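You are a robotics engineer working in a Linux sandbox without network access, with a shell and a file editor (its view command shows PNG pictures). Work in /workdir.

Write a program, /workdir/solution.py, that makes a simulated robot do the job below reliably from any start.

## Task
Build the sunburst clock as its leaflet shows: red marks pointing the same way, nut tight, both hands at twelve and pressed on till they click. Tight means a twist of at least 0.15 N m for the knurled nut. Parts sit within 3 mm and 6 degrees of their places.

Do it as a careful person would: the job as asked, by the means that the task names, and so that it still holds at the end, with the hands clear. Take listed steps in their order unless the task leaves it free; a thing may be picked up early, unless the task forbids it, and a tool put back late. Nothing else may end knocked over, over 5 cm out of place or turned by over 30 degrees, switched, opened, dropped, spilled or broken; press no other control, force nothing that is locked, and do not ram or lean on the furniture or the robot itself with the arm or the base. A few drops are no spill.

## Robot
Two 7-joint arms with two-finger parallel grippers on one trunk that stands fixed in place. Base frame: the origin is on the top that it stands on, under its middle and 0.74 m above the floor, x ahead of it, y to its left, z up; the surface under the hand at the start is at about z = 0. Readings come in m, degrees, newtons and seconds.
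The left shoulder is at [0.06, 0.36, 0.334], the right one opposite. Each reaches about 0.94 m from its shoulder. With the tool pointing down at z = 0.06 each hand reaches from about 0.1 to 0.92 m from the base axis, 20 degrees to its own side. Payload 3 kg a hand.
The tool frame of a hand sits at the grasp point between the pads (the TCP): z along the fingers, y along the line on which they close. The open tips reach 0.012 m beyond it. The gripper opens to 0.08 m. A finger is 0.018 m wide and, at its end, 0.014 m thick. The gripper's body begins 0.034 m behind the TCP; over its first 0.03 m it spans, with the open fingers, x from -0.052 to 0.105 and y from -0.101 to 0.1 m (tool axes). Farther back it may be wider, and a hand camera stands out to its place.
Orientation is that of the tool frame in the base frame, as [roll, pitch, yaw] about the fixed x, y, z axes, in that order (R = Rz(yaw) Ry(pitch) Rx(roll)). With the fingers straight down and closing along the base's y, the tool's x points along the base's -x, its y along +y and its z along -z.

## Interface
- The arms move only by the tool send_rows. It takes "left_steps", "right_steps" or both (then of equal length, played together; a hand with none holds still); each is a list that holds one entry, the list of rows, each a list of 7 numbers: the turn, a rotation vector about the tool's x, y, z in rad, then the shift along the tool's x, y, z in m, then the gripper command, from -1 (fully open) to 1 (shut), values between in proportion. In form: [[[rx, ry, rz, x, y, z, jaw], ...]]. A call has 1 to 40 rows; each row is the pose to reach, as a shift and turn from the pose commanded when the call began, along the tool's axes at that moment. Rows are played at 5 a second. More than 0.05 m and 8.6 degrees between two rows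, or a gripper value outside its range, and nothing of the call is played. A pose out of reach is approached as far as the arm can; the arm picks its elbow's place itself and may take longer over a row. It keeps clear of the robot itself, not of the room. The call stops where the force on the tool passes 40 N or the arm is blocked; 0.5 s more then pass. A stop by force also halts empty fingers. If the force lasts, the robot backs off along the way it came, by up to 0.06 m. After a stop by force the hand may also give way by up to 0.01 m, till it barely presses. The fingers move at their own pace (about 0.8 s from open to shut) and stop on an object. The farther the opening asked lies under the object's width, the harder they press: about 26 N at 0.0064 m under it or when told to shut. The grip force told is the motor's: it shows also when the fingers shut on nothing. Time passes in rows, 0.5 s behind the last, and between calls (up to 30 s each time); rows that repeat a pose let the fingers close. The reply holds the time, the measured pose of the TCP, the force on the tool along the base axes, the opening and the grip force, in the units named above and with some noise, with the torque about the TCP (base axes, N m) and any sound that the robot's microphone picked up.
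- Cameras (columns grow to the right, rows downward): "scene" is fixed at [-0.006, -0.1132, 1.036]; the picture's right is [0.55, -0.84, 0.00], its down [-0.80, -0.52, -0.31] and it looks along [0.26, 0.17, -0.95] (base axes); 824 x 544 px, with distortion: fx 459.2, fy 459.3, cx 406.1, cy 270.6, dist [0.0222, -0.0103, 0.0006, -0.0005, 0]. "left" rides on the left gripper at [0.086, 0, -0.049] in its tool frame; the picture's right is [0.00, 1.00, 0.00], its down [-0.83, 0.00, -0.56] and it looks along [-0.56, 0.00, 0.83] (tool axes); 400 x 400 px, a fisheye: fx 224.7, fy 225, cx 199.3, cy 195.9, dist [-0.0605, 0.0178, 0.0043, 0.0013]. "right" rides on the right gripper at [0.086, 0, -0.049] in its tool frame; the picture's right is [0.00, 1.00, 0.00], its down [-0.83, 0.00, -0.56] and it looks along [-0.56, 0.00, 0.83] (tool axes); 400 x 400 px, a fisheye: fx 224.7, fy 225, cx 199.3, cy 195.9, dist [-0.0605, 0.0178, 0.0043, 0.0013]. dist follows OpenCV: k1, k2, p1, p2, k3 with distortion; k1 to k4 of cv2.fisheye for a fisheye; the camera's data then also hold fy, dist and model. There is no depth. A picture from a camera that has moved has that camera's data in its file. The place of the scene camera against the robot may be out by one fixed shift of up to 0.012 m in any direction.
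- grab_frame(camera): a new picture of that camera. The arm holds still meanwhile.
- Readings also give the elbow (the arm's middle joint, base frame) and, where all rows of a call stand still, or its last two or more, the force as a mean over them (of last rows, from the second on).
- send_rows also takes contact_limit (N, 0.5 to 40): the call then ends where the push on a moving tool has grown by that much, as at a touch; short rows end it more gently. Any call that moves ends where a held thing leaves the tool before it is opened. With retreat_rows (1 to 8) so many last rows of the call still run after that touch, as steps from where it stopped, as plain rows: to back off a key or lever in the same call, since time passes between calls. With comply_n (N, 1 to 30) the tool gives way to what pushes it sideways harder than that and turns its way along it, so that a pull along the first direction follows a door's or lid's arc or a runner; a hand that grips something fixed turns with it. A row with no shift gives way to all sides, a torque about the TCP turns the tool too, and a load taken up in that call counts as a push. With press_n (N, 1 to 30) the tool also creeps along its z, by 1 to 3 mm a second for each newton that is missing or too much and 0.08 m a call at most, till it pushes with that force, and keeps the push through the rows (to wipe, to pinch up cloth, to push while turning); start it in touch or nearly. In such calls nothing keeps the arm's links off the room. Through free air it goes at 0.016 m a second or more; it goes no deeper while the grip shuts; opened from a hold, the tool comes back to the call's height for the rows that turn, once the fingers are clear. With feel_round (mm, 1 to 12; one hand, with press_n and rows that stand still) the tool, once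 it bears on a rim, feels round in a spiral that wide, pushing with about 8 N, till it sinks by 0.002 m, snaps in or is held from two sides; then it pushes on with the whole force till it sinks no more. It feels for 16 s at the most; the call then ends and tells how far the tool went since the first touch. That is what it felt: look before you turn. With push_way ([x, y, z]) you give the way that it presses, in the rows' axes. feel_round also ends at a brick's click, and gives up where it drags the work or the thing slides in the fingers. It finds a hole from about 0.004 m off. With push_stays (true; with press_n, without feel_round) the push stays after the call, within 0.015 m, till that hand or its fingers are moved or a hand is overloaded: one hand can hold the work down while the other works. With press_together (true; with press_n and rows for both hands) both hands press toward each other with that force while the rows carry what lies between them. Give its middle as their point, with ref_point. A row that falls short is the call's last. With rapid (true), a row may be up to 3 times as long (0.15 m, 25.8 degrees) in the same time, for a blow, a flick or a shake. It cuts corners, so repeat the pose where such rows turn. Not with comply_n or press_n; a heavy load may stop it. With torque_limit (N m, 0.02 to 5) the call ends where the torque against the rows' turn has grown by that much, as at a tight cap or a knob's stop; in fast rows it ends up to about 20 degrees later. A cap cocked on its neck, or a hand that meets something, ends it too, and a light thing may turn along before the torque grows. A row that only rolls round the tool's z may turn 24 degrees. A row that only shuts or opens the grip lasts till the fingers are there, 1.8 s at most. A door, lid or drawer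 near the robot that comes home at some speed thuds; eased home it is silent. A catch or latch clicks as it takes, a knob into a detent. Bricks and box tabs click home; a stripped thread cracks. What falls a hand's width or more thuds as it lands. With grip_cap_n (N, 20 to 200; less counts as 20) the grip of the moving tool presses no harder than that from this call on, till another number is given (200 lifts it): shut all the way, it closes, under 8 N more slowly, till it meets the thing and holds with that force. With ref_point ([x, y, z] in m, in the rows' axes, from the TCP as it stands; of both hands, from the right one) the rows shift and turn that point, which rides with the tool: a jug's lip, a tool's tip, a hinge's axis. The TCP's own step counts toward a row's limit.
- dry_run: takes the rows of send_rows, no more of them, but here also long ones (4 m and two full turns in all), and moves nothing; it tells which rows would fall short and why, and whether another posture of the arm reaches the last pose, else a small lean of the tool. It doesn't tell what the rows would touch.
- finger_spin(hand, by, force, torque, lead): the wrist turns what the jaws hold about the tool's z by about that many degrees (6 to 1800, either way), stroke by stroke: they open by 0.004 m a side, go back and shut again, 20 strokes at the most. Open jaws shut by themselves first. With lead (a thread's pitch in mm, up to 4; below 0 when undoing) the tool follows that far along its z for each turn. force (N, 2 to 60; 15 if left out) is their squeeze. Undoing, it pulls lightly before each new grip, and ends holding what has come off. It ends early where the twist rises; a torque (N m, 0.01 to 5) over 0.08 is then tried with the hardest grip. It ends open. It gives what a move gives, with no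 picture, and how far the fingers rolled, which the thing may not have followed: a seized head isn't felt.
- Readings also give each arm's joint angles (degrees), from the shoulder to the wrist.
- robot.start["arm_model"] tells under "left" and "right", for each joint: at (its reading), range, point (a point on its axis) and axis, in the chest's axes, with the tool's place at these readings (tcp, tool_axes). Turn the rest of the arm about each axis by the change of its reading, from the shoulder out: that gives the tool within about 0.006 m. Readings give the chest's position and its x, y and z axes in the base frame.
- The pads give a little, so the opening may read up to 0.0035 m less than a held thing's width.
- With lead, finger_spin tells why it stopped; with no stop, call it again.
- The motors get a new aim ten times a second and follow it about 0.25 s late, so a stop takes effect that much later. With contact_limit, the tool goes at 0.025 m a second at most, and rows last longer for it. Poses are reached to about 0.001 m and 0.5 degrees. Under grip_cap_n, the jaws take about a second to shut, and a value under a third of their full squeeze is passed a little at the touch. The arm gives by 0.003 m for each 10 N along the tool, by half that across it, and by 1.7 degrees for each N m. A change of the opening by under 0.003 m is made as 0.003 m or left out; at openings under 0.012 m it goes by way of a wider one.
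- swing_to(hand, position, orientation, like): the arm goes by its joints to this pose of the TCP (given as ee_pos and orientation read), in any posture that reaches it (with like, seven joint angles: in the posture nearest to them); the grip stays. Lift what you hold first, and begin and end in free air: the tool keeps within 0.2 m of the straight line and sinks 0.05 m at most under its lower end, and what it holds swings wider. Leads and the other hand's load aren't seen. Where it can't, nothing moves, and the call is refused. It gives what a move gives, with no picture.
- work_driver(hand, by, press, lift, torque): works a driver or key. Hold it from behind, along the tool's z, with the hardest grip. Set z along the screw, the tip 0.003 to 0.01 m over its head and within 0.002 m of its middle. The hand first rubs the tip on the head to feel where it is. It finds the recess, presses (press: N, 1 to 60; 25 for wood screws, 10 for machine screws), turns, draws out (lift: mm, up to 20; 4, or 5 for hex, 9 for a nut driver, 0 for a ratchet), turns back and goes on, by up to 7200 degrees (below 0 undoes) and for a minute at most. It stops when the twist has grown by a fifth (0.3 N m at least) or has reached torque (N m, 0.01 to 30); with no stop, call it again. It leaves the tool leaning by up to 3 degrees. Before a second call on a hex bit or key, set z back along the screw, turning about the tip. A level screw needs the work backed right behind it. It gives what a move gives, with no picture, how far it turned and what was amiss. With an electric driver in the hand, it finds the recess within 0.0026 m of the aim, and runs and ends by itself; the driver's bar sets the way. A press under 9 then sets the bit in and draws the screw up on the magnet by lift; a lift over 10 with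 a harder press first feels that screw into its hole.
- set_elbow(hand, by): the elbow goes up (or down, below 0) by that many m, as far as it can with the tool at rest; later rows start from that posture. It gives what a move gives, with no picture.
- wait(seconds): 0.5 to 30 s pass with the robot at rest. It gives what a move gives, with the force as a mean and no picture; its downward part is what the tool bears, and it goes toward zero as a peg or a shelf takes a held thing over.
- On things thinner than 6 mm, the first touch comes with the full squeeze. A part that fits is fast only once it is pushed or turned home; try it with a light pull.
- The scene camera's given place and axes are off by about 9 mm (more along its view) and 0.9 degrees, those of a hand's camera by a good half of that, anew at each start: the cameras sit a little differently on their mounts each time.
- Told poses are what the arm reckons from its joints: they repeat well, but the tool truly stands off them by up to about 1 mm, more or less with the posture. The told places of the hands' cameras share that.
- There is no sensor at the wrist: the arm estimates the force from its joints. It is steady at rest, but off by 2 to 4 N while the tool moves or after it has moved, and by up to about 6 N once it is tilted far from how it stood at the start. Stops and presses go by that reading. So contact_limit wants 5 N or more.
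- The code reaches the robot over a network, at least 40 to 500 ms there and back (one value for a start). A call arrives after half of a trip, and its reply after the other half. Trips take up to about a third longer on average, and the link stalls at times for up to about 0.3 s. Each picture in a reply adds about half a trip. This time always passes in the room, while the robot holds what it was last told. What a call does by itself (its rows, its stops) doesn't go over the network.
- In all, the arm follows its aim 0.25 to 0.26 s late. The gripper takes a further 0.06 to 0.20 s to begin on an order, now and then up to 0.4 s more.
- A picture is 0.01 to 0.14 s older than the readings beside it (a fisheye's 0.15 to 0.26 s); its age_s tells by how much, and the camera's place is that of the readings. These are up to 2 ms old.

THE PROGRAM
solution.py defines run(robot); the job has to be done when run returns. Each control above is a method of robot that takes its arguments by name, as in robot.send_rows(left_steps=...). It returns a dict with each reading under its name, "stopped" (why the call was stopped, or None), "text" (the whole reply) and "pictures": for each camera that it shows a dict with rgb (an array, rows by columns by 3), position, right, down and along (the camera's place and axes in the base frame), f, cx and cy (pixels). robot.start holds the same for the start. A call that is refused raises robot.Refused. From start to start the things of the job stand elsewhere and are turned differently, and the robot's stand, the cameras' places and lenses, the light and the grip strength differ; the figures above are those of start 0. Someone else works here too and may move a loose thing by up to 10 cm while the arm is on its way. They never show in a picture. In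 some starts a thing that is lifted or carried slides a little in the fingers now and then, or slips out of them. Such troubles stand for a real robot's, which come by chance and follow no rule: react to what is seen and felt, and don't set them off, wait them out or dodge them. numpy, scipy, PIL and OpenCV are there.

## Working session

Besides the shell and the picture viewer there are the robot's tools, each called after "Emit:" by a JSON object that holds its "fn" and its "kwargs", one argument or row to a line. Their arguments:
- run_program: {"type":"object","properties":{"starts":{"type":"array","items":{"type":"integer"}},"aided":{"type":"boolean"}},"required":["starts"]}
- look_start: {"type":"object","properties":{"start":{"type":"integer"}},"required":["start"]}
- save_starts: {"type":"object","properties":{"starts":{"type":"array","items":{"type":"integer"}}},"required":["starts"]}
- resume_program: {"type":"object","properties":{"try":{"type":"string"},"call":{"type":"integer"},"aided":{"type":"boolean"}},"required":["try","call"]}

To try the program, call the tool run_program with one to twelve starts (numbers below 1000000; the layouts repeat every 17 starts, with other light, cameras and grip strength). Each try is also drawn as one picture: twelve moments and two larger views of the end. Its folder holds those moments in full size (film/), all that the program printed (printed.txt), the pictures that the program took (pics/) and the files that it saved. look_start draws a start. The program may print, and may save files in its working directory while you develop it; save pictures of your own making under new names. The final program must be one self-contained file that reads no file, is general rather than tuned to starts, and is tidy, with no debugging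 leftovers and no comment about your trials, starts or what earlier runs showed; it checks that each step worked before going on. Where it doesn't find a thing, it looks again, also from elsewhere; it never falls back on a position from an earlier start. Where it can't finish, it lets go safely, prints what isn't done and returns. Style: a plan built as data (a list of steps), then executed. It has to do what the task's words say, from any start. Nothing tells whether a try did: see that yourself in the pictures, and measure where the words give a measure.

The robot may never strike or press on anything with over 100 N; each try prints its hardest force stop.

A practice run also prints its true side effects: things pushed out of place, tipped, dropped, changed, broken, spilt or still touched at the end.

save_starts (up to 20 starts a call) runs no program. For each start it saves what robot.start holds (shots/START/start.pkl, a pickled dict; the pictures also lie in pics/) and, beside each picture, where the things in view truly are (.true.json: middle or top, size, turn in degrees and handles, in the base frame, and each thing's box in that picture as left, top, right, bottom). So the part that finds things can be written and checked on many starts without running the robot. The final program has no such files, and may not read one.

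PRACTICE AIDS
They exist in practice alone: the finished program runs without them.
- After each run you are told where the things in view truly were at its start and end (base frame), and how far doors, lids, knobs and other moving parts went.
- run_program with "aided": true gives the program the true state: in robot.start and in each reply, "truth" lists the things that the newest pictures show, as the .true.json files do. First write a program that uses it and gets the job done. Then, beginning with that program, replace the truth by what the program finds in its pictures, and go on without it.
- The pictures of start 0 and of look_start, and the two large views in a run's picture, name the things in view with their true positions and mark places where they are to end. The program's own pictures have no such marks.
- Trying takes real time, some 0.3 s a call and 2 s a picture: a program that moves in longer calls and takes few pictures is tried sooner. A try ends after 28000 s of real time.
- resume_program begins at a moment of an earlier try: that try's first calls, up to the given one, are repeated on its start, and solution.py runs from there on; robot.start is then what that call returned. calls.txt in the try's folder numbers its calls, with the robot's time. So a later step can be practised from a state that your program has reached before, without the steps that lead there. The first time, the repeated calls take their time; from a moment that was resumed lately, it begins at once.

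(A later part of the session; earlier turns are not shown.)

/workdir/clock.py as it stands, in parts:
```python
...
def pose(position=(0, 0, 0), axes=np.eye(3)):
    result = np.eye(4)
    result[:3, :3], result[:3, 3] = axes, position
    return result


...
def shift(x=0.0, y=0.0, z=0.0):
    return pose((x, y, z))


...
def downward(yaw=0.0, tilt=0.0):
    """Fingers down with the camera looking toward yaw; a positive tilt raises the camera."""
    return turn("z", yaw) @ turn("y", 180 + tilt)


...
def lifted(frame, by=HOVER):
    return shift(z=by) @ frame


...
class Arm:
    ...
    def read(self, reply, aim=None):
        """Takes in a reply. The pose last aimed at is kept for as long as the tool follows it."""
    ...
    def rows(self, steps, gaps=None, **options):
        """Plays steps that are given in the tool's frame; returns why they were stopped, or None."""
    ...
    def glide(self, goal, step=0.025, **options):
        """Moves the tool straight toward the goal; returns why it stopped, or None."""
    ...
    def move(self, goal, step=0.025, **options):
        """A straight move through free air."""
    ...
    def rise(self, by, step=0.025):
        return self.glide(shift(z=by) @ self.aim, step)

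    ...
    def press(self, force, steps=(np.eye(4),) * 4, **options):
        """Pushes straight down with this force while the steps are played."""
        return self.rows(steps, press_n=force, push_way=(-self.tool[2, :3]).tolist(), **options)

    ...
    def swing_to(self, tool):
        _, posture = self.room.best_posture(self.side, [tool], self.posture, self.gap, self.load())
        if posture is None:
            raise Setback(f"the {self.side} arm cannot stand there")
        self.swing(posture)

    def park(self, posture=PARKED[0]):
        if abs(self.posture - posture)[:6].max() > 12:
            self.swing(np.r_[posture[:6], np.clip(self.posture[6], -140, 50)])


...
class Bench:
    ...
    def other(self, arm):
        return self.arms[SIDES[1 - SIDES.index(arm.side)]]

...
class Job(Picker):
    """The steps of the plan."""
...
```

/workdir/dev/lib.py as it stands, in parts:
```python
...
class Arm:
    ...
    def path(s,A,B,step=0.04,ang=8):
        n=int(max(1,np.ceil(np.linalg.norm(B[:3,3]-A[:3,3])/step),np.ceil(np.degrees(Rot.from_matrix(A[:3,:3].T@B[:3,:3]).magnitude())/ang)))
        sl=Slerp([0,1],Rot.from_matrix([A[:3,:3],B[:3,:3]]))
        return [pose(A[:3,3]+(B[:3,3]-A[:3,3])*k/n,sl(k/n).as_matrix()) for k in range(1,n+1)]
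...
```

```bash
cd /workdir; ls runs | tail -12; for s in 17 18; do echo "--- $s"; grep EXP runs/042_start$s/log.txt | cut -c1-230; done
```

```text
035_start20
036_start17
036_start18
036_start21
036_start22
037_start21
038_start21
039_start21
040_start21
041_start21
042_start17
042_start18
--- 17
EXP hour hand at twelve left tilt 14.912825791142296 held [-3.44  0.46 14.46]
EXP (0, 0) touch [-0.5   0.05 10.16] pressed [-0.69  0.17 10.16] F [ 2.3  -3.21  9.91] back [261.59 -26.14  -0.42] held [-3.39  0.47 14.47] 0.5
EXP (-0.7, 0) touch [-0.14  0.24  9.1 ] pressed [0.07 0.2  1.9 ] F [ 3.06 -1.58  7.61] back [261.61 -26.11  -0.37] held [-3.47  0.46 14.45] 0.4
EXP (-1.4, 0) touch [-1.62  0.18 17.88] pressed [-1.71  0.29 17.68] F [ 3.   -4.29  7.21] back [262.03 -26.57  -0.58] held [-3.44  0.56 14.46] 0.4
EXP (-2.1, 0) touch [-3.17  0.3  17.32] pressed [-3.35  0.52 17.32] F [ 0.66 -3.46  7.01] back [262.01 -26.45  -0.17] held [-3.58  0.54 14.43] 0.6
EXP (-2.8, 0) touch [-2.87  0.38 17.29] pressed [-2.96  0.49 17.29] F [ 2.57 -1.43  7.11] back [262.14 -26.49  -0.37] held [-3.52  0.51 14.45] 0.5
EXP (0.7, 0) touch [0.52 0.28 9.76] pressed [0.32 0.18 1.96] F [ 2.96 -3.58  8.51] back [262.05 -26.61  -0.61] held [-3.59  0.48 14.43] 0.5
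EXP (1.4, 0) touch [1.46 0.72 9.95] pressed [1.37 0.83 9.94] F [ 0.24 -2.71  7.81] back [261.88 -26.69  -0.5 ] held [-3.56  0.48 14.44] 0.4
EXP (np.float64(0.0), -1.4) touch [ 0.36 -0.82  8.69] pressed [-0.18 -0.97  1.99] F [ 0.62 -1.85  8.2 ] back [261.84 -26.79  -0.55] held [-3.6   0.54 14.43] 0.5
EXP (np.float64(0.0), -0.7) touch [-0.02 -0.31  8.62] pressed [ 0.12 -0.03  1.62] F [ 2.11 -2.    8.01] back [261.69 -25.89  -0.47] held [-3.58  0.59 14.44] 0.4
EXP (np.float64(0.0), 0.7) touch [-0.26  0.88 10.14] pressed [-0.35  0.99 10.04] F [ 2.59 -2.23  8.81] back [261.87 -26.12  -0.5 ] held [-3.6   0.56 14.44] 0.6
EXP (np.float64(0.0), 1.4) touch [-0.49  1.45 10.09] pressed [-0.58  1.53  9.99] F [ 1.71 -2.05  8.71] back [261.78 -26.04  -0.45] held [-3.54  0.54 14.45] 0.5
EXP placed [('clock back', [0.251, -0.028, 0.028], 96.0, 0), ('short hour', [0.247, -0.028, 0.044], 95.0, 0), ('long minut', [0.052, -0.217, 0.005], -55.0, 0)]
EXP turned 5.0 [-0.22, -0.35, 0.07] [('clock back', [0.251, -0.027, 0.028], 96.0, 0), ('short hour', [0.247, -0.028, 0.044], 95.0, 0), ('long minut', [0.052, -0.217, 0.005], -55.0, 0)]
EXP turned 10.0 [-0.09, -0.18, 0.12] [('clock back', [0.251, -0.027, 0.028], 96.0, 0), ('short hour', [0.247, -0.028, 0.044], 95.0, 0), ('long minut', [0.052, -0.217, 0.005], -55.0, 0)]
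EXP turned 15.0 [-0.29, 0.0, 0.13] [('clock back', [0.251, -0.028, 0.028], 96.0, 0), ('short hour', [0.247, -0.028, 0.044], 96.0, 0), ('long minut', [0.052, -0.217, 0.005], -55.0, 0)]
EXP released [('clock back', [0.251, -0.028, 0.028], 96.0, 0), ('short hour', [0.247, -0.028, 0.044], 96.0, 0), ('long minut', [0.052, -0.217, 0.005], -55.0, 0)]
EXP turned -5.0 [-0.17, -0.13, 0.13] [('clock back', [0.251, -0.027, 0.028], 93.0, 0), ('short hour', [0.247, -0.027, 0.044], 92.0, 0), ('long minut', [0.052, -0.217, 0.005], -55.0, 0)]
EXP turned -10.0 [-0.03, 0.01, 0.02] [('clock back', [0.251, -0.026, 0.028], 88.0, 0), ('short hour', [0.247, -0.026, 0.044], 87.0, 0), ('long minut', [0.052, -0.217, 0.005], -55.0, 0)]
EXP turned -15.0 [-0.17, -0.2, 0.12] [('clock back', [0.251, -0.025, 0.028], 84.0, 0), ('short hour', [0.247, -0.025, 0.044], 83.0, 0), ('long minut', [0.052, -0.217, 0.005], -55.0, 0)]
EXP released [('clock back', [0.251, -0.025, 0.028], 84.0, 0), ('short hour', [0.247, -0.025, 0.044], 83.0, 0), ('long minut', [0.052, -0.217, 0.005], -55.0, 0)]
EXP minute hand at twelve left tilt 0.0 held [ 0.12  0.33 12.59]
EXP (0, 0) touch [-0.9   0.45  8.84] pressed [-1.04  0.73  8.84] F [ 1.09 -1.56  8.8 ] back [262.16 -26.94  -0.36] held [ 0.29  0.44 12.59] 0.4
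EXP (-0.7, 0) touch [-1.04 -0.12  8.99] pressed [-1.27  0.16  8.89] F [ 3.32 -0.8   8.1 ] back [262.11 -26.96  -0.34] held [ 0.3   0.57 12.6 ] 0.4
EXP (-1.4, 0) touch [-0.89  0.07  8.95] pressed [-1.   -0.02  8.95] F [ 3.55 -1.98  7.91] back [262.   -27.1   -0.44] held [ 0.24  0.5  12.6 ] 0.4
EXP (-2.1, 0) touch [-2.52  0.06  8.97] pressed [-2.77  0.26  8.97] F [3.   1.07 6.29] back [262.17 -27.12  -0.49] held [ 0.15  0.43 12.6 ] 0.4
EXP (-2.8, 0) touch [-1.92 -0.09  8.87] pressed [-2.35  0.17  8.57] F [ 3.76 -1.14 10.2 ] back [262.16 -27.04  -0.32] held [ 0.31  0.5  12.6 ] 0.4
EXP (0.7, 0) touch [0.99 0.71 8.56] pressed [ 0.57 -0.06  3.87] F [1.53 0.69 2.8 ] back [262.27 -27.36  -0.29] held [-0.06  0.64 12.6 ] 0.6
EXP (1.4, 0) touch [ 1.65 -0.43  6.73] pressed [ 1.39 -0.13  6.73] F [ 0.88 -1.49  7.21] back [261.84 -27.52  -0.58] held [-3.88  0.6  15.02] 0.5
EXP (-1, -1.4) touch [-0.95 -2.07  6.15] pressed [-1.19 -1.8   6.15] F [ 3.13 -2.72 10.41] back [261.89 -27.59  -0.28] held [-3.82  0.62 15.02] 0.5
EXP (-1, -0.7) touch [-0.24 -0.36  6.32] pressed [-0.49 -0.15  6.33] F [ 2.49 -1.4   7.1 ] back [261.73 -27.78  -0.38] held [-3.89  0.55 15.02] 0.5
EXP (-1, 0.7) touch [-1.58  0.71  6.28] pressed [-1.64  1.01  6.29] F [ 3.58 -3.08  9.51] back [261.81 -27.79  -0.23] held [-3.95  0.56 15.01] 0.4
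EXP (-1, 1.4) touch [-1.4   0.75  6.17] pressed [-1.56  1.04  6.18] F [ 2.49 -3.2   9.91] back [261.86 -27.84  -0.29] held [-3.88  0.6  15.01] 0.4
--- 18
EXP hour hand at twelve left tilt 0.0 held [-0.78  0.23 13.44]
EXP (0, 0) touch [-0.27  0.64  0.93] pressed [0.3  0.28 0.43] F [-1.72  0.09  7.9 ] back [340.65 135.67   0.75] held [-0.77  0.22 13.44] 0.4
EXP (-0.7, 0) touch [-0.8  -0.14  7.92] pressed [-0.82 -0.05 -0.18] F [-0.27  0.58  6.8 ] back [341.05 135.88   0.74] held [-1.63  0.18 13.41] 0.4
EXP (-1.4, 0) touch [-1.61 -0.38  7.16] pressed [-1.67 -0.59 -0.44] F [-0.38  1.37  6.9 ] back [341.49 135.86   0.85] held [-2.4   0.11 13.38] 0.5
EXP (-2.1, 0) touch [-2.32 -0.31 -0.25] pressed [-2.05 -0.7  -0.66] F [-1.06  1.88  6.4 ] back [341.55 135.94   0.81] held [-2.95  0.   13.36] 0.5
EXP (-2.8, 0) touch [-3.48  0.73  7.66] pressed [-2.88  0.17 -1.25] F [-0.56 -0.27  6.7 ] back [341.75 136.37   0.9 ] held [-3.3  -0.04 13.34] 0.4
EXP (0.7, 0) touch [ 0.92  0.39 14.37] pressed [ 1.65  0.26 13.87] F [-2.05  0.23  7.9 ] back [341.63 137.08   0.6 ] held [-4.44 -0.27 13.29] 0.5
EXP (1.4, 0) touch [ 0.83  0.24 16.09] pressed [ 1.25  0.25 15.19] F [-0.28  2.9   9.9 ] back [341.5  136.61   0.7 ] held [-3.56 -0.08 11.29] 0.7
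EXP (np.float64(-1.4), -1.4) touch [-1.8  -0.56 -0.54] pressed [-1.65 -0.76 -0.74] F [0.31 0.75 7.6 ] back [341.55 136.71   0.76] held [-3.39 -0.02 11.33] 0.4
EXP (np.float64(-1.4), -0.7) touch [-0.85 -1.07  7.45] pressed [-1.22 -1.04 -0.65] F [1.3 2.4 9.3] back [341.73 136.47   0.81] held [-3.37 -0.02 11.33] 0.5
EXP (np.float64(-1.4), 0.7) touch [-0.97  0.61  7.81] pressed [-0.85  0.5   7.81] F [0.36 0.35 5.7 ] back [342.17 135.93   0.65] held [-3.35  0.1  11.34] 0.4
EXP (np.float64(-1.4), 1.4) touch [-1.09  1.83 15.23] pressed [-0.96  1.82 15.23] F [1.14 1.37 8.9 ] back [342.19 135.98   0.74] held [-3.35  0.06 11.33] 0.4
```

```bash
cd /workdir; for r in 036_start17 036_start18 036_start22; do echo "--- $r"; awk '/^== 10/,/^== 12/' runs/$r/log.txt | grep -E "offset|lower|press|snap|push|==|choice|feel_height" | cut -c1-200 | head -60; done
```

```text
--- 036_start17
== 10 hour hand at twelve call 387 t=718.7 real=1640
choice ('left', 'cost 6.1 drawback 3.3 yaw 15 tilt 15 x -0 open 23 parked -50.0', array([ 63.,  27.,  31., 128.,  -8.,  41.,  39.]), array([   5.87, -134.62,   -0.4 ]))
 #398 feel_height l {'contact_limit': 7.0} z=16.7 F=[0.0, 2.3, 1.9] T=0.12 gap=0.0231/0.0 ['head pan, tilt: [-11.2, 69.9]']
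 #399 feel_height l {'contact_limit': 6.0} z=14.7 F=[0.6, 1.3, 2.8] T=0.2 gap=0.0231/0.0 ['head pan, tilt: [-11.2, 69.9]', 'stopped in row 7 (left hand): the force on the tool changed by as much as wa
 #400 feel_height l {'press_n': 4} z=14.7 F=[0.5, 1.0, 2.5] T=0.2 gap=0.0231/0.0 ['head pan, tilt: [-11.2, 69.9]']
 #410 lower l {'contact_limit': 8.0} z=74.1 F=[-1.1, 1.3, 2.1] T=0.17 gap=0.0111/26.9 ['head pan, tilt: [-11.2, 69.9]']
 #413 lower l {} z=72.7 F=[-0.2, 0.9, 1.6] T=0.14 gap=0.0111/27.2 ['head pan, tilt: [-11.2, 69.9]']
 #414 lower l {'contact_limit': 6.0} z=63.3 F=[0.2, 0.4, 2.3] T=0.09 gap=0.0111/27.0 ['head pan, tilt: [-11.2, 69.9]', 'stopped in row 12 (left hand): the force on the tool changed by as much as was a
   offset [0.17 0.21 9.44 0.12 0.32 0.11]
 #415 lower l {'press_n': 8} z=55.8 F=[-2.6, 2.1, 8.1] T=0.21 gap=0.0111/26.9 ['head pan, tilt: [-11.2, 69.9]']
   offset [0.48 0.17 2.04 0.12 0.32 0.11]
   offset [0.48 0.17 2.04 0.12 0.32 0.11]
   offset [ 0.26  0.4   1.89  0.13  0.04 -0.3 ]
 #419 press_on l {} z=55.9 F=[-1.1, 0.5, 2.8] T=0.21 gap=0.0111/27.0 ['head pan, tilt: [-11.2, 69.9]']
 #420 press_home l {'press_n': 19} z=54.5 F=[-5.1, 4.8, 20.4] T=0.17 gap=0.0111/26.9 ['head pan, tilt: [-11.2, 69.9]', 'heard: snap']
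== 11 minute hand at twelve call 425 t=775.2 real=1714
choice None
choice ('left', 'cost 7.2 drawback 4.5 yaw 30 tilt 30 x 1 open 18 parked -50.0', array([ 51.,  35.,  43., 137.,  36., -13., -70.]), array([  34.66, -229.11,   -0.14]))
choice ('left', 'cost 4.7 drawback 0.0 yaw 0 tilt 0 x 0 open 23 parked 5.0', array([ 53.,  63.,  32.,  67., -33.,  59., -93.]), array([ 282.98, -365.69,    0.  ]))
 #456 feel_height l {'contact_limit': 7.0} z=14.7 F=[0.9, -0.1, 0.4] T=0.14 gap=0.024/0.0 ['head pan, tilt: [-11.2, 69.9]']
 #457 feel_height l {'contact_limit': 6.0} z=13.3 F=[0.4, -0.3, 1.6] T=0.09 gap=0.024/0.1 ['head pan, tilt: [-11.2, 69.9]', 'stopped in row 9 (left hand): the force on the tool changed by as much as w
 #458 feel_height l {'press_n': 4} z=13.2 F=[0.3, 0.2, 3.7] T=0.08 gap=0.0241/0.4 ['head pan, tilt: [-11.2, 69.9]']
 #472 lower l {'contact_limit': 8.0} z=72.7 F=[0.8, -3.1, 2.0] T=-0.02 gap=0.0112/27.0 ['head pan, tilt: [-11.2, 69.9]']
 #475 lower l {} z=73.2 F=[0.7, -0.8, 1.5] T=0.02 gap=0.0112/27.0 ['head pan, tilt: [-11.2, 69.9]']
 #476 lower l {'contact_limit': 6.0} z=70.6 F=[-0.5, -1.1, 2.3] T=0.06 gap=0.0112/26.8 ['head pan, tilt: [-11.2, 69.9]', 'stopped in row 5 (left hand): the force on the tool changed by as much as was 
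   offset [-0.03  0.53  6.89  0.33  0.28  0.49]
 #477 lower l {'press_n': 8} z=70.6 F=[-1.2, 0.3, 7.9] T=0.05 gap=0.0112/27.1 ['head pan, tilt: [-11.2, 69.9]']
   offset [-0.31 -0.58  6.79  0.23  0.28  0.49]
 #479 lower l {'press_n': 8, 'feel_round': 2.0} z=64.1 F=[-1.5, -1.3, 3.5] T=0.04 gap=0.0112/27.3 ['the left tool went since the first touch: [0.0017, -0.0002, -0.0064]', 'head pan, tilt: [-11.2, 69.9
   offset [-2.1  -0.    1.29  0.43  0.39  0.49]
   offset [-3.   -0.14  1.06  0.39  0.54  0.67]
 #483 press_on l {} z=65.0 F=[-0.9, -1.9, 1.3] T=-0.04 gap=0.0112/27.1 ['head pan, tilt: [-11.2, 69.9]']
 #484 press_home l {'press_n': 19} z=62.4 F=[-2.9, 2.8, 18.4] T=-0.04 gap=0.0112/26.8 ['head pan, tilt: [-11.2, 69.9]', 'heard: snap']
== 12 hands clear call 489 t=878.5 real=1837
--- 036_start18
== 10 hour hand at twelve call 486 t=754.7 real=1734
choice ('left', 'cost 1.6 drawback 0.0 yaw 0 tilt 0 x 0 open 23 parked -50.0', array([ 48.,  19.,  19., 140., -16.,  22.,  -2.]), array([235.61, -89.62,   0.63]))
 #497 feel_height l {'contact_limit': 7.0} z=16.4 F=[0.1, 0.0, -1.6] T=0.13 gap=0.0224/0.0 
 #498 feel_height l {'contact_limit': 6.0} z=12.6 F=[1.7, 0.2, 0.3] T=0.14 gap=0.0224/0.1 ['stopped in row 9 (left hand): the force on the tool changed by as much as was asked; the commanded pose now 
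 #499 feel_height l {'press_n': 4} z=12.6 F=[1.4, 1.2, 2.9] T=0.15 gap=0.0224/0.1 
 #514 lower l {'contact_limit': 8.0} z=73.2 F=[-0.8, 1.0, -0.9] T=0.18 gap=0.011/24.6 
 #518 lower l {'contact_limit': 6.0} z=62.2 F=[-0.3, 0.3, -1.4] T=0.15 gap=0.011/25.0 ['stopped in row 12 (left hand): the force on the tool changed by as much as was asked; the commanded pose now l']
   offset [ 0.77  0.2   9.36 -0.44  0.36 -0.12]
 #519 lower l {'press_n': 8} z=54.6 F=[1.5, 0.2, 7.5] T=0.13 gap=0.011/24.8 
   offset [ 0.59  0.06  1.87 -0.47  0.27 -0.12]
   offset [ 0.59  0.06  1.87 -0.47  0.27 -0.12]
   offset [ 1.45  0.32  1.91 -0.44  0.09 -1.07]
 #524 press_home l {'press_n': 19} z=50.8 F=[0.2, -1.6, 17.9] T=0.11 gap=0.0112/24.9 
 #533 push_with_tips l {'contact_limit': 6.0} z=61.9 F=[0.2, 1.7, 3.0] T=0.23 gap=0.0064/0.0 ['stopped in row 18 (left hand): the force on the tool changed by as much as was asked; the commanded pose 
 #534 press_home l {'press_n': 22} z=60.7 F=[-4.0, 4.9, 20.7] T=0.18 gap=0.0064/0.6 ['heard: snap']
== 11 minute hand at twelve call 538 t=822.6 real=1829
choice None
choice ('left', 'cost 5.8 drawback 3.5 yaw -40 tilt 20 x 1 open 18 parked -50.0', array([ 62.,  28.,  23., 136.,   2.,   1., -34.]), array([  84.77, -219.65,    0.42]))
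choice ('left', 'cost 1.6 drawback 0.0 yaw 0 tilt 0 x 0 open 23 parked -50.0', array([  45.,   33.,   10.,  113.,  -10.,   34., -118.]), array([ 408.29, -141.5 ,    0.  ]))
 #568 feel_height l {'contact_limit': 7.0} z=16.1 F=[2.6, 0.9, -0.4] T=0.32 gap=0.024/0.1 
 #569 feel_height l {'contact_limit': 6.0} z=12.7 F=[1.6, 1.0, 0.2] T=0.22 gap=0.0238/0.0 ['stopped in row 8 (left hand): the force on the tool changed by as much as was asked; the commanded pose now 
 #570 feel_height l {'press_n': 4} z=12.7 F=[0.7, 2.0, 4.5] T=0.22 gap=0.024/0.3 
 #581 lower l {'contact_limit': 8.0} z=74.4 F=[0.6, 0.1, -0.3] T=0.2 gap=0.0112/24.9 
 #585 lower l {'contact_limit': 6.0} z=69.1 F=[-0.4, 1.6, 0.3] T=0.24 gap=0.0112/25.2 ['stopped in row 6 (left hand): the force on the tool changed by as much as was asked; the commanded pose now li']
   offset [ 0.51 -0.11  6.31  0.01 -0.06  0.07]
 #586 lower l {'press_n': 8} z=68.8 F=[-1.5, 3.3, 9.9] T=0.23 gap=0.0112/24.9 
   offset [-0.05 -0.49  6.11  0.01 -0.06  0.07]
 #588 lower l {'press_n': 8, 'feel_round': 2.0} z=64.0 F=[0.6, 0.5, 1.5] T=0.32 gap=0.0112/25.1 ['the left tool went since the first touch: [-0.0026, -0.0006, -0.0051]', 'stopped in row 12 (left hand)
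   offset [-2.78 -1.76  1.32  0.01  0.24  0.07]
   offset [-1.35  0.14  3.24 -0.35 11.94  1.44]
 #593 press_home l {'press_n': 19} z=57.4 F=[0.0, 2.6, 11.3] T=0.39 gap=0.0114/25.7 
 #602 push_with_tips l {'contact_limit': 6.0} z=71.4 F=[0.6, 0.0, 0.4] T=0.14 gap=0.0046/0.1 ['stopped in row 17 (left hand): the force on the tool changed by as much as was asked; the commanded pose 
 #603 press_home l {'press_n': 22} z=70.2 F=[-4.0, 3.5, 20.1] T=0.22 gap=0.0046/0.3 ['heard: snap']
choice ('right', 'cost 6.0 drawback 2.7 yaw -135 tilt 0 x 0 open 23 parked -50.0', array([-17.,  37.,  -5., 105.,   4.,  38., -11.]), array([ 659.06, -597.16,    0.15]))
choice ('right', 'cost 8.5 drawback 4.8 yaw 15 tilt 30 x -1 open 23 parked -50.0', array([   4.,   38.,  -26.,  122.,  -11.,   -4., -139.]), array([ 659.06, -597.16,    0.15]))
choice ('right', 'cost 9.6 drawback 4.3 yaw -105 tilt 0 x 0 open 23 parked -50.0', array([-15.,  38.,  -7., 105.,   7.,  38., -42.]), array([ 659.06, -597.16,    0.15]))
choice ('right', 'cost 4.8 drawback 0.0 yaw -100 tilt 0 x 0 open 18 parked -50.0', array([-13.,  38.,  -9., 105.,   9.,  38., -48.]), array([ 659.06, -597.16,    0.15]))
choice ('right', 'cost 12.7 drawback 4.2 yaw -150 tilt 10 x -0 open 23 parked -50.0', array([-12.,  35.,  -9., 113.,   9.,  22.,   2.]), array([ 659.06, -597.16,    0.15]))
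choice ('right', 'cost 7.5 drawback 4.5 yaw 100 tilt 30 x 0 open 18 parked -50.0', array([-25.,  36.,   1., 110.,  54.,  34.,  68.]), array([ 659.06, -597.16,    0.15]))
choice ('right', 'cost 12.7 drawback 4.2 yaw -150 tilt 10 x -0 open 23 parked -50.0', array([-14.,  35.,  -7., 113.,   6.,  22.,   4.]), array([ 659.06, -597.16,    0.15]))
choice ('right', 'cost 8.7 drawback 2.6 yaw -150 tilt 0 x 8 open 49 parked -50.0', array([-16.,  37.,  -7., 106.,   7.,  38.,   2.]), array([ 659.06, -597.16,    0.15]))
choice ('right', 'cost 14.9 drawback 5.6 yaw 30 tilt 30 x -1 open 23 parked -50.0', array([ -12.,   36.,  -10.,  124.,   -6.,   -9., -164.]), array([ 659.06, -597.16,    0.15]))
choice ('right', 'cost 9.7 drawback 5.2 yaw -80 tilt 0 x -31 open 80 parked -50.0', array([-16.,  34.,  -5., 112.,   5.,  34., -65.]), array([ 659.06, -597.16,    0.15]))
choice ('right', 'cost 15.0 drawback 5.6 yaw 30 tilt 30 x -1 open 23 parked -50.0', array([ -12.,   36.,  -10.,  124.,   -6.,   -9., -164.]), array([ 659.06, -597.16,    0.15]))
choice ('right', 'cost 10.8 drawback 5.2 yaw -160 tilt 0 x 11 open 80 parked -50.0', array([-17.,  36.,  -8., 107.,   8.,  37.,  10.]), array([ 659.06, -597.16,    0.15]))
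== end call 669 t=1085.8 real=2144
--- 036_start22
== 10 hour hand at twelve call 450 t=732.2 real=1664
choice ('left', 'cost 1.9 drawback 0.0 yaw 0 tilt 0 x 0 open 23 parked -50.0', array([ 55.,  39.,  12., 102., -12.,  39.,  52.]), array([ 320.01, -240.5 ,    0.27]))
 #464 feel_height l {'contact_limit': 7.0} z=15.8 F=[-0.4, 0.1, -0.2] T=-0.02 gap=0.0235/0.1 
 #465 feel_height l {'contact_limit': 6.0} z=12.3 F=[-0.5, 0.9, 0.2] T=-0.08 gap=0.0235/0.1 ['stopped in row 9 (left hand): the force on the tool changed by as much as was asked; the commanded pose no
 #466 feel_height l {'press_n': 4} z=12.2 F=[-1.4, 3.5, 4.3] T=-0.12 gap=0.023/0.1 
 #477 lower l {'contact_limit': 8.0} z=72.7 F=[-0.3, -0.6, -0.8] T=0.06 gap=0.011/35.0 
 #481 lower l {'contact_limit': 6.0} z=60.6 F=[-0.8, -1.1, -0.1] T=0.08 gap=0.011/35.4 ['stopped in row 12 (left hand): the force on the tool changed by as much as was asked; the commanded pose now l'
   offset [-0.44 -0.08  8.15 -0.25  0.19 -0.2 ]
 #482 lower l {'press_n': 8} z=53.4 F=[-2.3, 1.9, 7.1] T=0.09 gap=0.011/35.1 
   offset [-0.38 -0.29  1.25 -0.25  0.19 -0.2 ]
   offset [-0.38 -0.29  1.25 -0.25  0.19 -0.2 ]
   offset [-0.43 -0.3   0.8  -0.12 -0.01  0.27]
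 #487 press_home l {'press_n': 19} z=51.9 F=[-7.3, 6.4, 19.5] T=0.1 gap=0.011/35.0 ['heard: snap']
== 11 minute hand at twelve call 492 t=787.9 real=1729
choice ('left', 'cost 3.6 drawback 0.3 yaw 15 tilt 0 x 0 open 23 parked 45.0', array([  62.,   36.,   14.,  109.,  -14.,   37., -100.]), array([ 215.23, -250.18,    0.52]))
 #503 feel_height l {'contact_limit': 7.0} z=15.5 F=[0.5, 0.6, 0.8] T=0.03 gap=0.024/0.0 
 #504 feel_height l {'contact_limit': 7.0} z=16.8 F=[0.3, 1.0, 0.4] T=0.01 gap=0.024/0.0 
 #505 feel_height l {'contact_limit': 6.0} z=12.2 F=[0.3, 1.1, 0.9] T=0.02 gap=0.024/0.1 ['stopped in row 9 (left hand): the force on the tool changed by as much as was asked; the commanded pose now l
 #506 feel_height l {'press_n': 4} z=12.1 F=[-0.2, 2.7, 5.0] T=0.01 gap=0.0242/0.9 
 #517 lower l {'contact_limit': 8.0} z=74.1 F=[-1.2, -0.4, 0.4] T=0.02 gap=0.011/35.6 
 #521 lower l {'contact_limit': 6.0} z=69.1 F=[-0.4, -0.7, 0.8] T=0.03 gap=0.011/34.6 ['stopped in row 5 (left hand): the force on the tool changed by as much as was asked; the commanded pose now li']
   offset [ 0.14 -0.29  6.98  0.04 -0.12 -0.16]
 #522 lower l {'press_n': 8} z=63.7 F=[-2.4, -0.7, 7.0] T=0.03 gap=0.011/34.6 
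   offset [ 0.08 -0.11  1.68  0.04 -0.12 -0.16]
   offset [ 0.08 -0.11  1.68  0.04 -0.12 -0.16]
   offset [-0.23 -0.4   1.49  0.13 -0.12 -0.05]
 #527 press_home l {'press_n': 19} z=62.3 F=[-4.3, 3.8, 20.3] T=0.07 gap=0.011/35.6 ['heard: snap']
== 12 hands clear call 532 t=837.6 real=1792
```

```bash
cd /workdir; for r in 036_start17 036_start18; do echo "--- $r"; awk '/^== 11/,/^== 12/' runs/$r/log.txt | grep -vE "seek|choice|recognise" | sed "s/'head pan, tilt[^']*'//" | cut -c1-170 | awk '/feel_height/{p=1} p' | head -34; done; grep -c snap runs/042_start18/log.txt; grep snap runs/042_start18/log.txt | cut -c1-200
```

```text
--- 036_start17
 #456 feel_height l {'contact_limit': 7.0} z=14.7 F=[0.9, -0.1, 0.4] T=0.14 gap=0.024/0.0 []
 #457 feel_height l {'contact_limit': 6.0} z=13.3 F=[0.4, -0.3, 1.6] T=0.09 gap=0.024/0.1 [, 'stopped in row 9 (left hand): the force on the tool changed by as much as wa
 #458 feel_height l {'press_n': 4} z=13.2 F=[0.3, 0.2, 3.7] T=0.08 gap=0.0241/0.4 []
 #459 ease l {} z=13.3 F=[0.4, -0.2, 1.4] T=0.09 gap=0.024/0.1 []
   fit#455 take minute hand q=0.94 n=140 d=[ 1.77  0.   -0.    0.   -0.01  0.12] at=[ 287.1  -365.72    0.89]
 #460 close_on l {'contact_limit': 7.0} z=13.3 F=[-1.2, -0.8, 0.3] T=0.14 gap=0.024/0.0 []
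 #461 close_on l {'contact_limit': 7.0} z=15.0 F=[-0.5, -0.5, -0.3] T=0.13 gap=0.024/0.0 []
 #462 close_on l {} z=15.0 F=[-0.3, -0.2, -0.5] T=0.14 gap=0.0112/27.0 []
 #463 look l {} z=15.0 F=[-0.3, -0.2, -0.4] T=0.13 gap=0.0112/27.2 []
   fit#464 take minute hand q=0.85 n=68 d=[ 0.09 -0.39 -0.    0.03 -0.12 -0.18] at=[ 287.18 -366.11    0.89]
 #465 lift l {} z=75.4 F=[-0.7, 1.1, 0.0] T=0.1 gap=0.0112/26.9 []
 #466 carry_over l {} z=163.6 F=[0.5, -1.0, 0.8] T=0.01 gap=0.0112/26.7 []
 #467 carry_over l {} z=218.9 F=[-1.5, -3.4, -0.4] T=0.03 gap=0.0112/27.0 []
 #468 carry_over l {} z=164.2 F=[0.4, -1.0, 2.1] T=0.1 gap=0.0112/26.7 []
 #469 carry_over l {} z=121.5 F=[0.1, -2.0, 1.9] T=0.02 gap=0.0112/27.0 []
 #470 look l {} z=121.4 F=[0.7, -1.6, 1.3] T=0.05 gap=0.0112/27.3 []
   fit#471 fit_held minute hand q=0.88 n=68 d=[-0.21  0.14 -0.01  0.08 -0.22 -0.34] at=[-0.21  0.45 13.87]
   fit#471 see_back clock back q=0.86 n=313 d=[ 0.41  0.42 -0.4  -0.01 -0.11 -0.07] at=[262.74 -26.23  -0.88]
 #472 lower l {'contact_limit': 8.0} z=72.7 F=[0.8, -3.1, 2.0] T=-0.02 gap=0.0112/27.0 []
 #473 look l {} z=73.0 F=[0.8, -2.7, 2.0] T=-0.02 gap=0.0112/27.0 []
   fit#474 fit_held minute hand q=0.57 n=68 d=[ 0.09  0.04 -0.01  0.05 -0.1   0.06] at=[-0.12  0.41 13.88]
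   fit#474 fit_held minute hand q=0.68 n=68 d=[-1.34  0.06 -1.03  1.28 -0.39 -0.14] at=[-1.55  0.38 14.91]
   fit#474 fit_held minute hand q=0.45 n=67 d=[ 3.16 -0.01 -2.51  0.43  2.97 -0.01] at=[-2.04  0.48 12.37]
   fit#474 fit_held minute hand q=0.72 n=68 d=[ 2.    0.03  1.89  0.87  0.84 -0.28] at=[-3.22  0.42 15.97]
   fit#474 fit_held minute hand q=0.63 n=68 d=[-0.6   0.09 -4.53  1.66 -1.27 -0.06] at=[-0.79  0.35 14.4 ]
   fit#474 fit_held minute hand q=0.68 n=68 d=[-1.78  0.03  2.67  0.89  0.06 -0.15] at=[-2.    0.4  15.21]
   fit#474 fit_held minute hand q=0.48 n=67 d=[-1.28  0.03 -1.87  0.17 -0.48  0.26] at=[ 3.52  0.41 11.74]
   fit#474 fit_held minute hand q=0.26 n=68 d=[-0.69 -0.47  2.11 -0.32 -2.8   0.74] at=[ 4.09  0.91 15.77]
   fit#474 fit_held minute hand q=0.35 n=68 d=[-0.65  0.24  0.78  1.57 -2.16 -1.5 ] at=[-3.43  0.2  11.87]
   fit#474 fit_held minute hand q=0.36 n=67 d=[ 0.02  0.    0.57  0.68 -3.4  -1.24] at=[-2.34  0.44 12.77]
   fit#474 fit_held minute hand q=0.50 n=68 d=[ 1.48  0.14  1.37  1.1  -4.66 -0.91] at=[-0.02  0.31 12.67]
   fit#474 fit_held minute hand q=0.63 n=68 d=[-1.14  0.01 -1.74  0.77 -6.37 -0.25] at=[-2.39  0.43 15.36]
   fit#474 fit_held minute hand q=0.65 n=68 d=[-1.26  0.07 -0.34  1.93  4.69 -0.15] at=[-0.59  0.36 14.36]
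   fit#474 fit_held minute hand q=0.56 n=68 d=[-0.21 -0.02  0.38  0.92  8.57  0.33] at=[ 1.11  0.46 13.4 ]
--- 036_start18
 #568 feel_height l {'contact_limit': 7.0} z=16.1 F=[2.6, 0.9, -0.4] T=0.32 gap=0.024/0.1 
 #569 feel_height l {'contact_limit': 6.0} z=12.7 F=[1.6, 1.0, 0.2] T=0.22 gap=0.0238/0.0 ['stopped in row 8 (left hand): the force on the tool changed by as much as was 
 #570 feel_height l {'press_n': 4} z=12.7 F=[0.7, 2.0, 4.5] T=0.22 gap=0.024/0.3 
   fit#567 take minute hand q=0.91 n=140 d=[ 0.37 -0.08  0.    0.   -0.    0.1 ] at=[ 406.39 -140.99    0.17]
 #572 close_on l {'contact_limit': 7.0} z=13.9 F=[1.8, 1.4, -0.7] T=0.11 gap=0.024/0.0 
   fit#575 take minute hand q=0.72 n=68 d=[-1.09  0.45  0.    0.01  0.02  0.3 ] at=[ 405.3  -140.55    0.17]
   fit#580 fit_held minute hand q=0.90 n=68 d=[-0.15  0.13  0.    0.03  0.03 -0.05] at=[-0.15 -0.08 13.3 ]
   fit#580 see_back clock back q=0.72 n=308 d=[-0.04  0.15 -0.22 -0.06  0.04 -0.07] at=[340.37 136.45   0.6 ]
 #581 lower l {'contact_limit': 8.0} z=74.4 F=[0.6, 0.1, -0.3] T=0.2 gap=0.0112/24.9 
   fit#583 fit_held minute hand q=0.68 n=68 d=[-0.01 -0.04  0.    0.04 -0.05  0.11] at=[-0.15 -0.04 13.3 ]
   fit#583 see_back clock back q=0.79 n=249 d=[-0.12 -0.06  0.45 -0.   -0.02  0.07] at=[340.24 136.41   1.05]
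 #585 lower l {'contact_limit': 6.0} z=69.1 F=[-0.4, 1.6, 0.3] T=0.24 gap=0.0112/25.2 ['stopped in row 6 (left hand): the force on the tool changed by as much as was aske
   offset [ 0.51 -0.11  6.31  0.01 -0.06  0.07]
 #586 lower l {'press_n': 8} z=68.8 F=[-1.5, 3.3, 9.9] T=0.23 gap=0.0112/24.9 
   offset [-0.05 -0.49  6.11  0.01 -0.06  0.07]
 #588 lower l {'press_n': 8, 'feel_round': 2.0} z=64.0 F=[0.6, 0.5, 1.5] T=0.32 gap=0.0112/25.1 ['the left tool went since the first touch: [-0.0026, -0.0006, -0.0051]', 
   offset [-2.78 -1.76  1.32  0.01  0.24  0.07]
   fit#591 fit_held minute hand q=0.34 n=68 d=[-0.98  0.34  0.01  0.    0.14 -0.9 ] at=[-1.13 -0.37 13.29]
   fit#591 fit_held minute hand q=0.59 n=68 d=[ 1.34 -0.24  2.73 -1.4   7.53  1.06] at=[ 1.19  0.19 10.57]
   fit#591 fit_held minute hand q=0.25 n=64 d=[ 1.2  -3.18  0.93  2.09  1.18  5.61] at=[-3.93  3.14  8.37]
   fit#591 fit_held minute hand q=0.68 n=68 d=[ 3.62  0.06  5.31 -0.58  9.96  1.08] at=[-1.52 -0.11 11.99]
   fit#591 fit_held minute hand q=0.57 n=68 d=[ 2.07 -0.32 -0.85 -1.7   6.76  1.03] at=[ 1.92  0.27 10.15]
   fit#591 fit_held minute hand q=0.62 n=68 d=[ 0.34 -0.21  6.16 -0.63  8.41  1.25] at=[ 0.2   0.17 11.13]
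   fit#591 fit_held minute hand q=0.56 n=68 d=[-0.51 -0.44  0.44 -1.47  4.8   0.66] at=[4.34 0.4  8.85]
   fit#591 fit_held minute hand q=0.29 n=68 d=[-0.97 -0.47 -0.24  1.04 -3.55  1.03] at=[ 3.88  0.44 17.53]
   fit#591 fit_held minute hand q=0.56 n=68 d=[-0.59  0.18  0.46  0.32 -4.69  2.61] at=[-3.19 -0.21 11.71]
   fit#591 fit_held minute hand q=0.66 n=68 d=[-0.46  0.2   0.91  0.12 -5.15  1.79] at=[-2.34 -0.24 11.76]
   fit#591 fit_held minute hand q=0.69 n=67 d=[-0.3   0.13  1.4  -0.06 -0.73  1.5 ] at=[-1.5  -0.17 11.62]
   fit#591 fit_held minute hand q=0.75 n=67 d=[ 0.11 -0.05  1.93 -0.55  3.79  1.36] at=[-0.51  0.01 11.33]
   fit#591 fit_held minute hand q=0.54 n=68 d=[ 2.32 -0.3   2.96 -1.44 12.01  0.72] at=[ 2.48  0.25 10.01]
   fit#591 fit_held minute hand q=0.39 n=67 d=[ 0.9   0.01  1.8   0.03  8.45 -2.1 ] at=[ 1.69 -0.05 11.16]
   fit#591 fit_held minute hand q=0.31 n=68 d=[-0.25 -0.2   1.39 -2.34  6.91 -1.82] at=[ 1.22  0.17 11.73]
   fit#591 fit_held minute hand q=0.31 n=58 d=[ 1.81 -4.76 -0.52  3.71 -0.57  5.27] at=[ 4.51  4.71 12.04]
   fit#591 fit_held minute hand q=0.32 n=65 d=[0.51 0.06 2.01 2.4  2.36 1.36] at=[ 0.25 -0.28 11.29]
1
 #130 press_home l {'press_n': 19} z=48.4 F=[-0.4, -1.4, 18.9] T=0.13 gap=0.0112/25.5 ['heard: snap']
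```

```bash
cd /workdir; cat > dev/probe10.py <<'EOF'
import sys,pickle; sys.path[:0]=['/workdir','/workdir/dev']
import clock as C, numpy as np
np.set_printoptions(precision=2,suppress=True,linewidth=200)
MM=1e-3
def run(robot):
    job=C.Job(robot); rng=np.random.default_rng(1)
    for a in job.arms.values(): a.rise(0.05)
    for side,xy,yaw in (('left',(0.27,0.0),-90),('right',(0.3,-0.1),60)):
        arm=job.arms[side]; job.other(arm).park()
        base=C.shift(*xy,0.12)@C.downward(yaw)
        arm.swing_to(C.lifted(base,0.05))
        for mode in (0,0,0,1,1,1,1,1):
            goal=C.shift(*rng.normal(0,1.5*MM,2))@base
            arm.move(C.lifted(goal,0.012),0.005,contact_limit=8)
            errs=[]
            for h in (0.008,0.004,0.002,0.0):
                e=arm.tool[:3,3]-arm.aim[:3,3]
                g=C.lifted(goal,h)
                if mode:
                    # rows relative to measured pose laterally
                    arm.aim=C.shift(e[0],e[1],0)@arm.aim
                arm.glide(g,MM if h==0 else 0.025,**({'contact_limit':6} if h==0 else {}))
                errs.append((arm.tool[:3,3]-g[:3,3])*1e3)
            print(side,mode,*errs)
            arm.press(4,[np.eye(4)]*1) if 0 else None
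            arm.rise(0.02)
EOF
cat > solution.py <<'EOF'
import sys; sys.path[:0]=['/workdir','/workdir/dev']
from probe10 import run
EOF
```

```text
(no output)
```

Emit:
{"fn": "run_program", "kwargs": {
  "starts": [18]
}}

```text
start 18: the program crashed; ended at 68 s after 61 calls; force stops 0; side effects: none; picture: runs/043_start18/film.png
truly, at the start (base frame, m): clock back middle [0.351, 0.135, 0.028], turned -98.0 degrees; long brown ray middle [0.247, 0.404, 0.014], turned 97.0 degrees; long brown ray middle [0.339, 0.419, 0.014], turned 99.0 degrees; long brown ray middle [0.431, 0.434, 0.014], turned 101.0 degrees; short teal ray middle [0.295, 0.398, 0.014], turned 97.0 degrees; short teal ray middle [0.388, 0.413, 0.014], turned 99.0 degrees; short teal ray middle [0.48, 0.428, 0.014], turned 101.0 degrees; clock dial middle [0.409, -0.141, 0.007], turned -68.0 degrees; knurled nut middle [0.284, -0.172, 0.005], turned -100.0 degrees; short hour hand middle [0.234, -0.076, 0.005], turned 9.0 degrees; long minute hand middle [0.079, -0.2, 0.005], turned 18.0 degrees; clock leaflet middle [0.615, 0.105, 0.133], turned -90.0 degrees; ray rest middle [0.361, 0.413, 0.005], turned -81.0 degrees; star middle [0.24, 0.55, 0.035], turned -90.0 degrees; yellow peg light middle [0.259, 0.597, 0.025], turned -150.0 degrees; red peg light middle [0.221, 0.597, 0.025], turned -150.0 degrees
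truly, at the end (base frame, m): clock back middle [0.351, 0.135, 0.028], turned -98.0 degrees; long brown ray middle [0.247, 0.404, 0.014], turned 97.0 degrees; long brown ray middle [0.339, 0.419, 0.014], turned 99.0 degrees; long brown ray middle [0.431, 0.434, 0.014], turned 101.0 degrees; short teal ray middle [0.295, 0.398, 0.014], turned 97.0 degrees; short teal ray middle [0.388, 0.413, 0.014], turned 99.0 degrees; short teal ray middle [0.48, 0.428, 0.014], turned 101.0 degrees; clock dial middle [0.409, -0.141, 0.007], turned -68.0 degrees; knurled nut middle [0.284, -0.172, 0.005], turned -100.0 degrees; short hour hand middle [0.234, -0.076, 0.005], turned 9.0 degrees; long minute hand middle [0.079, -0.2, 0.005], turned 18.0 degrees; yellow peg light middle [0.259, 0.669, 0.025], turned 130.0 degrees; yellow peg light middle [0.259, 0.705, 0.025], turned 90.0 degrees; yellow peg light middle [0.259, 0.633, 0.025], turned 170.0 degrees; medium tree tier middle [0.395, 0.685, 0.031], turned -108.0 degrees; red peg light middle [0.221, 0.669, 0.025], turned 130.0 degrees
left 0 [-0.32 -0.23  0.3 ] [-0.22  0.57  0.5 ] [-0.52 -0.63  0.7 ] [-0.52 -0.43  0.6 ]
left 0 [-0.2  -0.35  0.3 ] [-0.1  -0.35  1.  ] [-0.2  -0.05  0.6 ] [-0.2  -0.25  0.7 ]
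left 0 [ 0.14 -0.57  0.5 ] [ 0.14 -0.67  0.5 ] [ 0.04 -0.37  0.4 ] [0.04 0.33 0.8 ]
left 1 [0.11 0.23 0.3 ] [0.01 0.13 0.9 ] [ 0.01 -0.87  0.8 ] [ 0.21  0.03 -0.4 ]
left 1 [-0.15 -0.54 -0.6 ] [ 0.05  0.26 -0.5 ] [0.05 0.36 0.  ] [-0.05 -0.94 -0.5 ]
left 1 [ 0.16  0.48 -0.6 ] [-0.64 -0.72 -0.5 ] [ 0.36  0.38 -0.3 ] [0.06 0.38 0.2 ]
left 1 [-0.8   0.64 -1.1 ] [0.5  0.24 1.1 ] [-0.4  -0.26 -0.4 ] [-0.3  -0.56 -0.9 ]
left 1 [-0.28 -0.7  -0.7 ] [ 1.02  0.6  -0.6 ] [-0.78 -0.5   0.3 ] [0.12 0.6  0.2 ]
Traceback (most recent call last):
  File "/workdir/dev/probe10.py", line 11, in run
    arm.swing_to(C.lifted(base,0.05))
    ~~~~~~~~~~~~^^^^^^^^^^^^^^^^^^^^^
  File "/workdir/clock.py", line 915, in swing_to
    raise Setback(f"the {self.side} arm cannot stand there")
clock.Setback: the right arm cannot stand there
```

```bash
cd /workdir; cat > dev/probe10.py <<'EOF'
import sys,pickle; sys.path[:0]=['/workdir','/workdir/dev']
import clock as C, numpy as np
np.set_printoptions(precision=1,suppress=True,linewidth=250)
MM=1e-3
def run(robot):
    job=C.Job(robot); rng=np.random.default_rng(1)
    for a in job.arms.values(): a.rise(0.05)
    for side,xy,yaw in (('left',(0.27,0.0),-90),):
        arm=job.arms[side]; job.other(arm).park()
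        base=C.shift(*xy,0.12)@C.downward(yaw)
        arm.swing_to(C.lifted(base,0.05))
        for mode in (0,0,1,1,2,2,3,3):
            goal=C.shift(*rng.normal(0,1.5*MM,2))@base
            arm.move(C.lifted(goal,0.012),0.005,contact_limit=8)
            errs=[]
            g=C.lifted(goal,0.008); arm.glide(g); errs.append((arm.tool[:3,3]-g[:3,3])*1e3)
            for k in range(8):
                if mode==0: arm.rows([np.eye(4)])
                if mode==1: arm.read(robot.wait(seconds=1.0),arm.aim)
                if mode==2: g=C.lifted(g,-MM); arm.glide(g,0.25*MM)
                if mode==3: g=C.lifted(g,-MM); arm.glide(g,MM)
                errs.append((arm.tool[:3,3]-g[:3,3])*1e3)
            print(side,mode,*errs)
            arm.rise(0.02)
EOF
```

```text
(no output)
```

Emit:
{"fn": "run_program", "kwargs": {
  "starts": [18]
}}

```text
start 18: the program ran to its end; ended at 117 s after 97 calls; force stops 0; side effects: none; picture: runs/044_start18/film.png
truly, at the start (base frame, m): clock back middle [0.351, 0.135, 0.028], turned -98.0 degrees; long brown ray middle [0.247, 0.404, 0.014], turned 97.0 degrees; long brown ray middle [0.339, 0.419, 0.014], turned 99.0 degrees; long brown ray middle [0.431, 0.434, 0.014], turned 101.0 degrees; short teal ray middle [0.295, 0.398, 0.014], turned 97.0 degrees; short teal ray middle [0.388, 0.413, 0.014], turned 99.0 degrees; short teal ray middle [0.48, 0.428, 0.014], turned 101.0 degrees; clock dial middle [0.409, -0.141, 0.007], turned -68.0 degrees; knurled nut middle [0.284, -0.172, 0.005], turned -100.0 degrees; short hour hand middle [0.234, -0.076, 0.005], turned 9.0 degrees; long minute hand middle [0.079, -0.2, 0.005], turned 18.0 degrees; clock leaflet middle [0.615, 0.105,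 0.133], turned -90.0 degrees; ray rest middle [0.361, 0.413, 0.005], turned -81.0 degrees; star middle [0.24, 0.55, 0.035], turned -90.0 degrees; yellow peg light middle [0.259, 0.597, 0.025], turned -150.0 degrees; red peg light middle [0.221, 0.597, 0.025], turned -150.0 degrees
truly, at the end (base frame, m): clock back middle [0.351, 0.135, 0.028], turned -98.0 degrees; long brown ray middle [0.247, 0.404, 0.014], turned 97.0 degrees; long brown ray middle [0.339, 0.419, 0.014], turned 99.0 degrees; long brown ray middle [0.431, 0.434, 0.014], turned 101.0 degrees; short teal ray middle [0.295, 0.398, 0.014], turned 97.0 degrees; short teal ray middle [0.388, 0.413, 0.014], turned 99.0 degrees; short teal ray middle [0.48, 0.428, 0.014], turned 101.0 degrees; clock dial middle [0.409, -0.141, 0.007], turned -68.0 degrees; knurled nut middle [0.284, -0.172, 0.005], turned -100.0 degrees; short hour hand middle [0.234, -0.076, 0.005], turned 9.0 degrees; long minute hand middle [0.079, -0.2, 0.005], turned 18.0 degrees; clock leaflet middle [0.615, 0.105, 0.133], turned -90.0 degrees; ray rest middle [0.361, 0.413, 0.005], turned -81.0 degrees
left 0 [-0.4 -0.2 -0.2] [-0.4 -0.2  0. ] [-0.4 -0.2 -0.1] [-0.4 -0.2  0. ] [-0.4 -0.2 -0.1] [-0.4 -0.2 -0.1] [-0.4 -0.2  0. ] [-0.4 -0.2  0. ] [-0.4 -0.2 -0.1]
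left 0 [-0.4 -0.2 -0.3] [-0.5 -0.1 -0.1] [-0.4 -0.2 -0.1] [-0.4 -0.1 -0.1] [-0.5 -0.1 -0.1] [-0.5 -0.1 -0.1] [-0.4 -0.1 -0.1] [-0.5 -0.1 -0.1] [-0.5 -0.2 -0.1]
left 1 [-0.5  0.   0. ] [-0.6  0.   0.1] [-0.6  0.   0.1] [-0.6  0.   0.1] [-0.6  0.   0.1] [-0.6  0.   0.1] [-0.6  0.   0.1] [-0.6  0.   0.1] [-0.6  0.   0.1]
left 1 [-0.9 -0.2  0.5] [-0.9 -0.2  0.6] [-0.9 -0.2  0.6] [-0.9 -0.2  0.6] [-0.9 -0.2  0.6] [-0.9 -0.2  0.6] [-0.9 -0.2  0.6] [-0.9 -0.2  0.6] [-0.9 -0.2  0.6]
left 2 [-0.4 -0.1  0.1] [-0.2 -0.2  0.3] [-0.4 -0.1  0.2] [-0.3 -0.2  0.2] [-0.4 -0.1  0.2] [-0.2 -0.3  0.3] [-0.3 -0.2  0.2] [-0.4 -0.   0.1] [-0.3 -0.3  0.2]
left 2 [-0.1 -0.7  0.3] [-0.  -0.6  0.2] [-0.1 -0.7  0.1] [-0.1 -0.8  0.4] [-0.3 -0.7  0.4] [-0.3 -0.6  0.3] [-0.2 -0.7  0.2] [-0.2 -0.8  0.1] [-0.2 -0.8  0. ]
left 3 [-0.5 -0.1  0.2] [-0.4  0.   0.4] [-0.6 -0.1  0.2] [-0.6 -0.1  0.2] [-0.7 -0.1  0.4] [-0.5 -0.1  0.1] [-0.5  0.   0.1] [-0.5 -0.1  0.1] [-0.5 -0.2  0. ]
left 3 [ 0.6  0.2 -0.7] [ 0.7  0.4 -0.7] [ 0.8  0.3 -0.6] [ 0.6  0.2 -0.5] [ 0.6  0.1 -0.6] [ 0.6  0.4 -0.6] [ 0.6  0.2 -0.5] [ 0.8  0.1 -0.7] [ 0.7  0.2 -0.7]
```

```bash
cd /workdir; cat > dev/probe10.py <<'EOF'
import sys,pickle; sys.path[:0]=['/workdir','/workdir/dev']
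import clock as C, numpy as np
np.set_printoptions(precision=1,suppress=True,linewidth=250)
MM=1e-3
def run(robot):
    job=C.Job(robot); rng=np.random.default_rng(1)
    for a in job.arms.values(): a.rise(0.05)
    for side,xy,yaw in (('left',(0.27,0.0),-90),('right',(0.3,-0.1),0)):
        arm=job.arms[side]; job.other(arm).park()
        base=C.shift(*xy,0.15)@C.downward(yaw)
        arm.swing_to(C.lifted(base,0.05))
        for mode in (1,1,1,1,.5,.5,.5,.5):
            goal=C.shift(*rng.normal(0,1.5*MM,2))@base
            arm.move(C.lifted(goal,0.006),0.005,contact_limit=8)
            goal=C.shift(*rng.normal(0,.5*MM,2))@goal
            errs=[]
            for h in (4,2.5,1,-1,-8):
                g=C.lifted(goal,h*MM)
                if 0<h: arm.aim=C.pose(arm.tool[:3,3],arm.aim[:3,:3])
                arm.glide(g,mode*MM,**({'contact_limit':6} if h<0 else {})); errs.append((arm.tool[:3,3]-g[:3,3])*1e3)
            print(side,mode,*errs)
            arm.rise(0.03)
EOF
```

```text
(no output)
```

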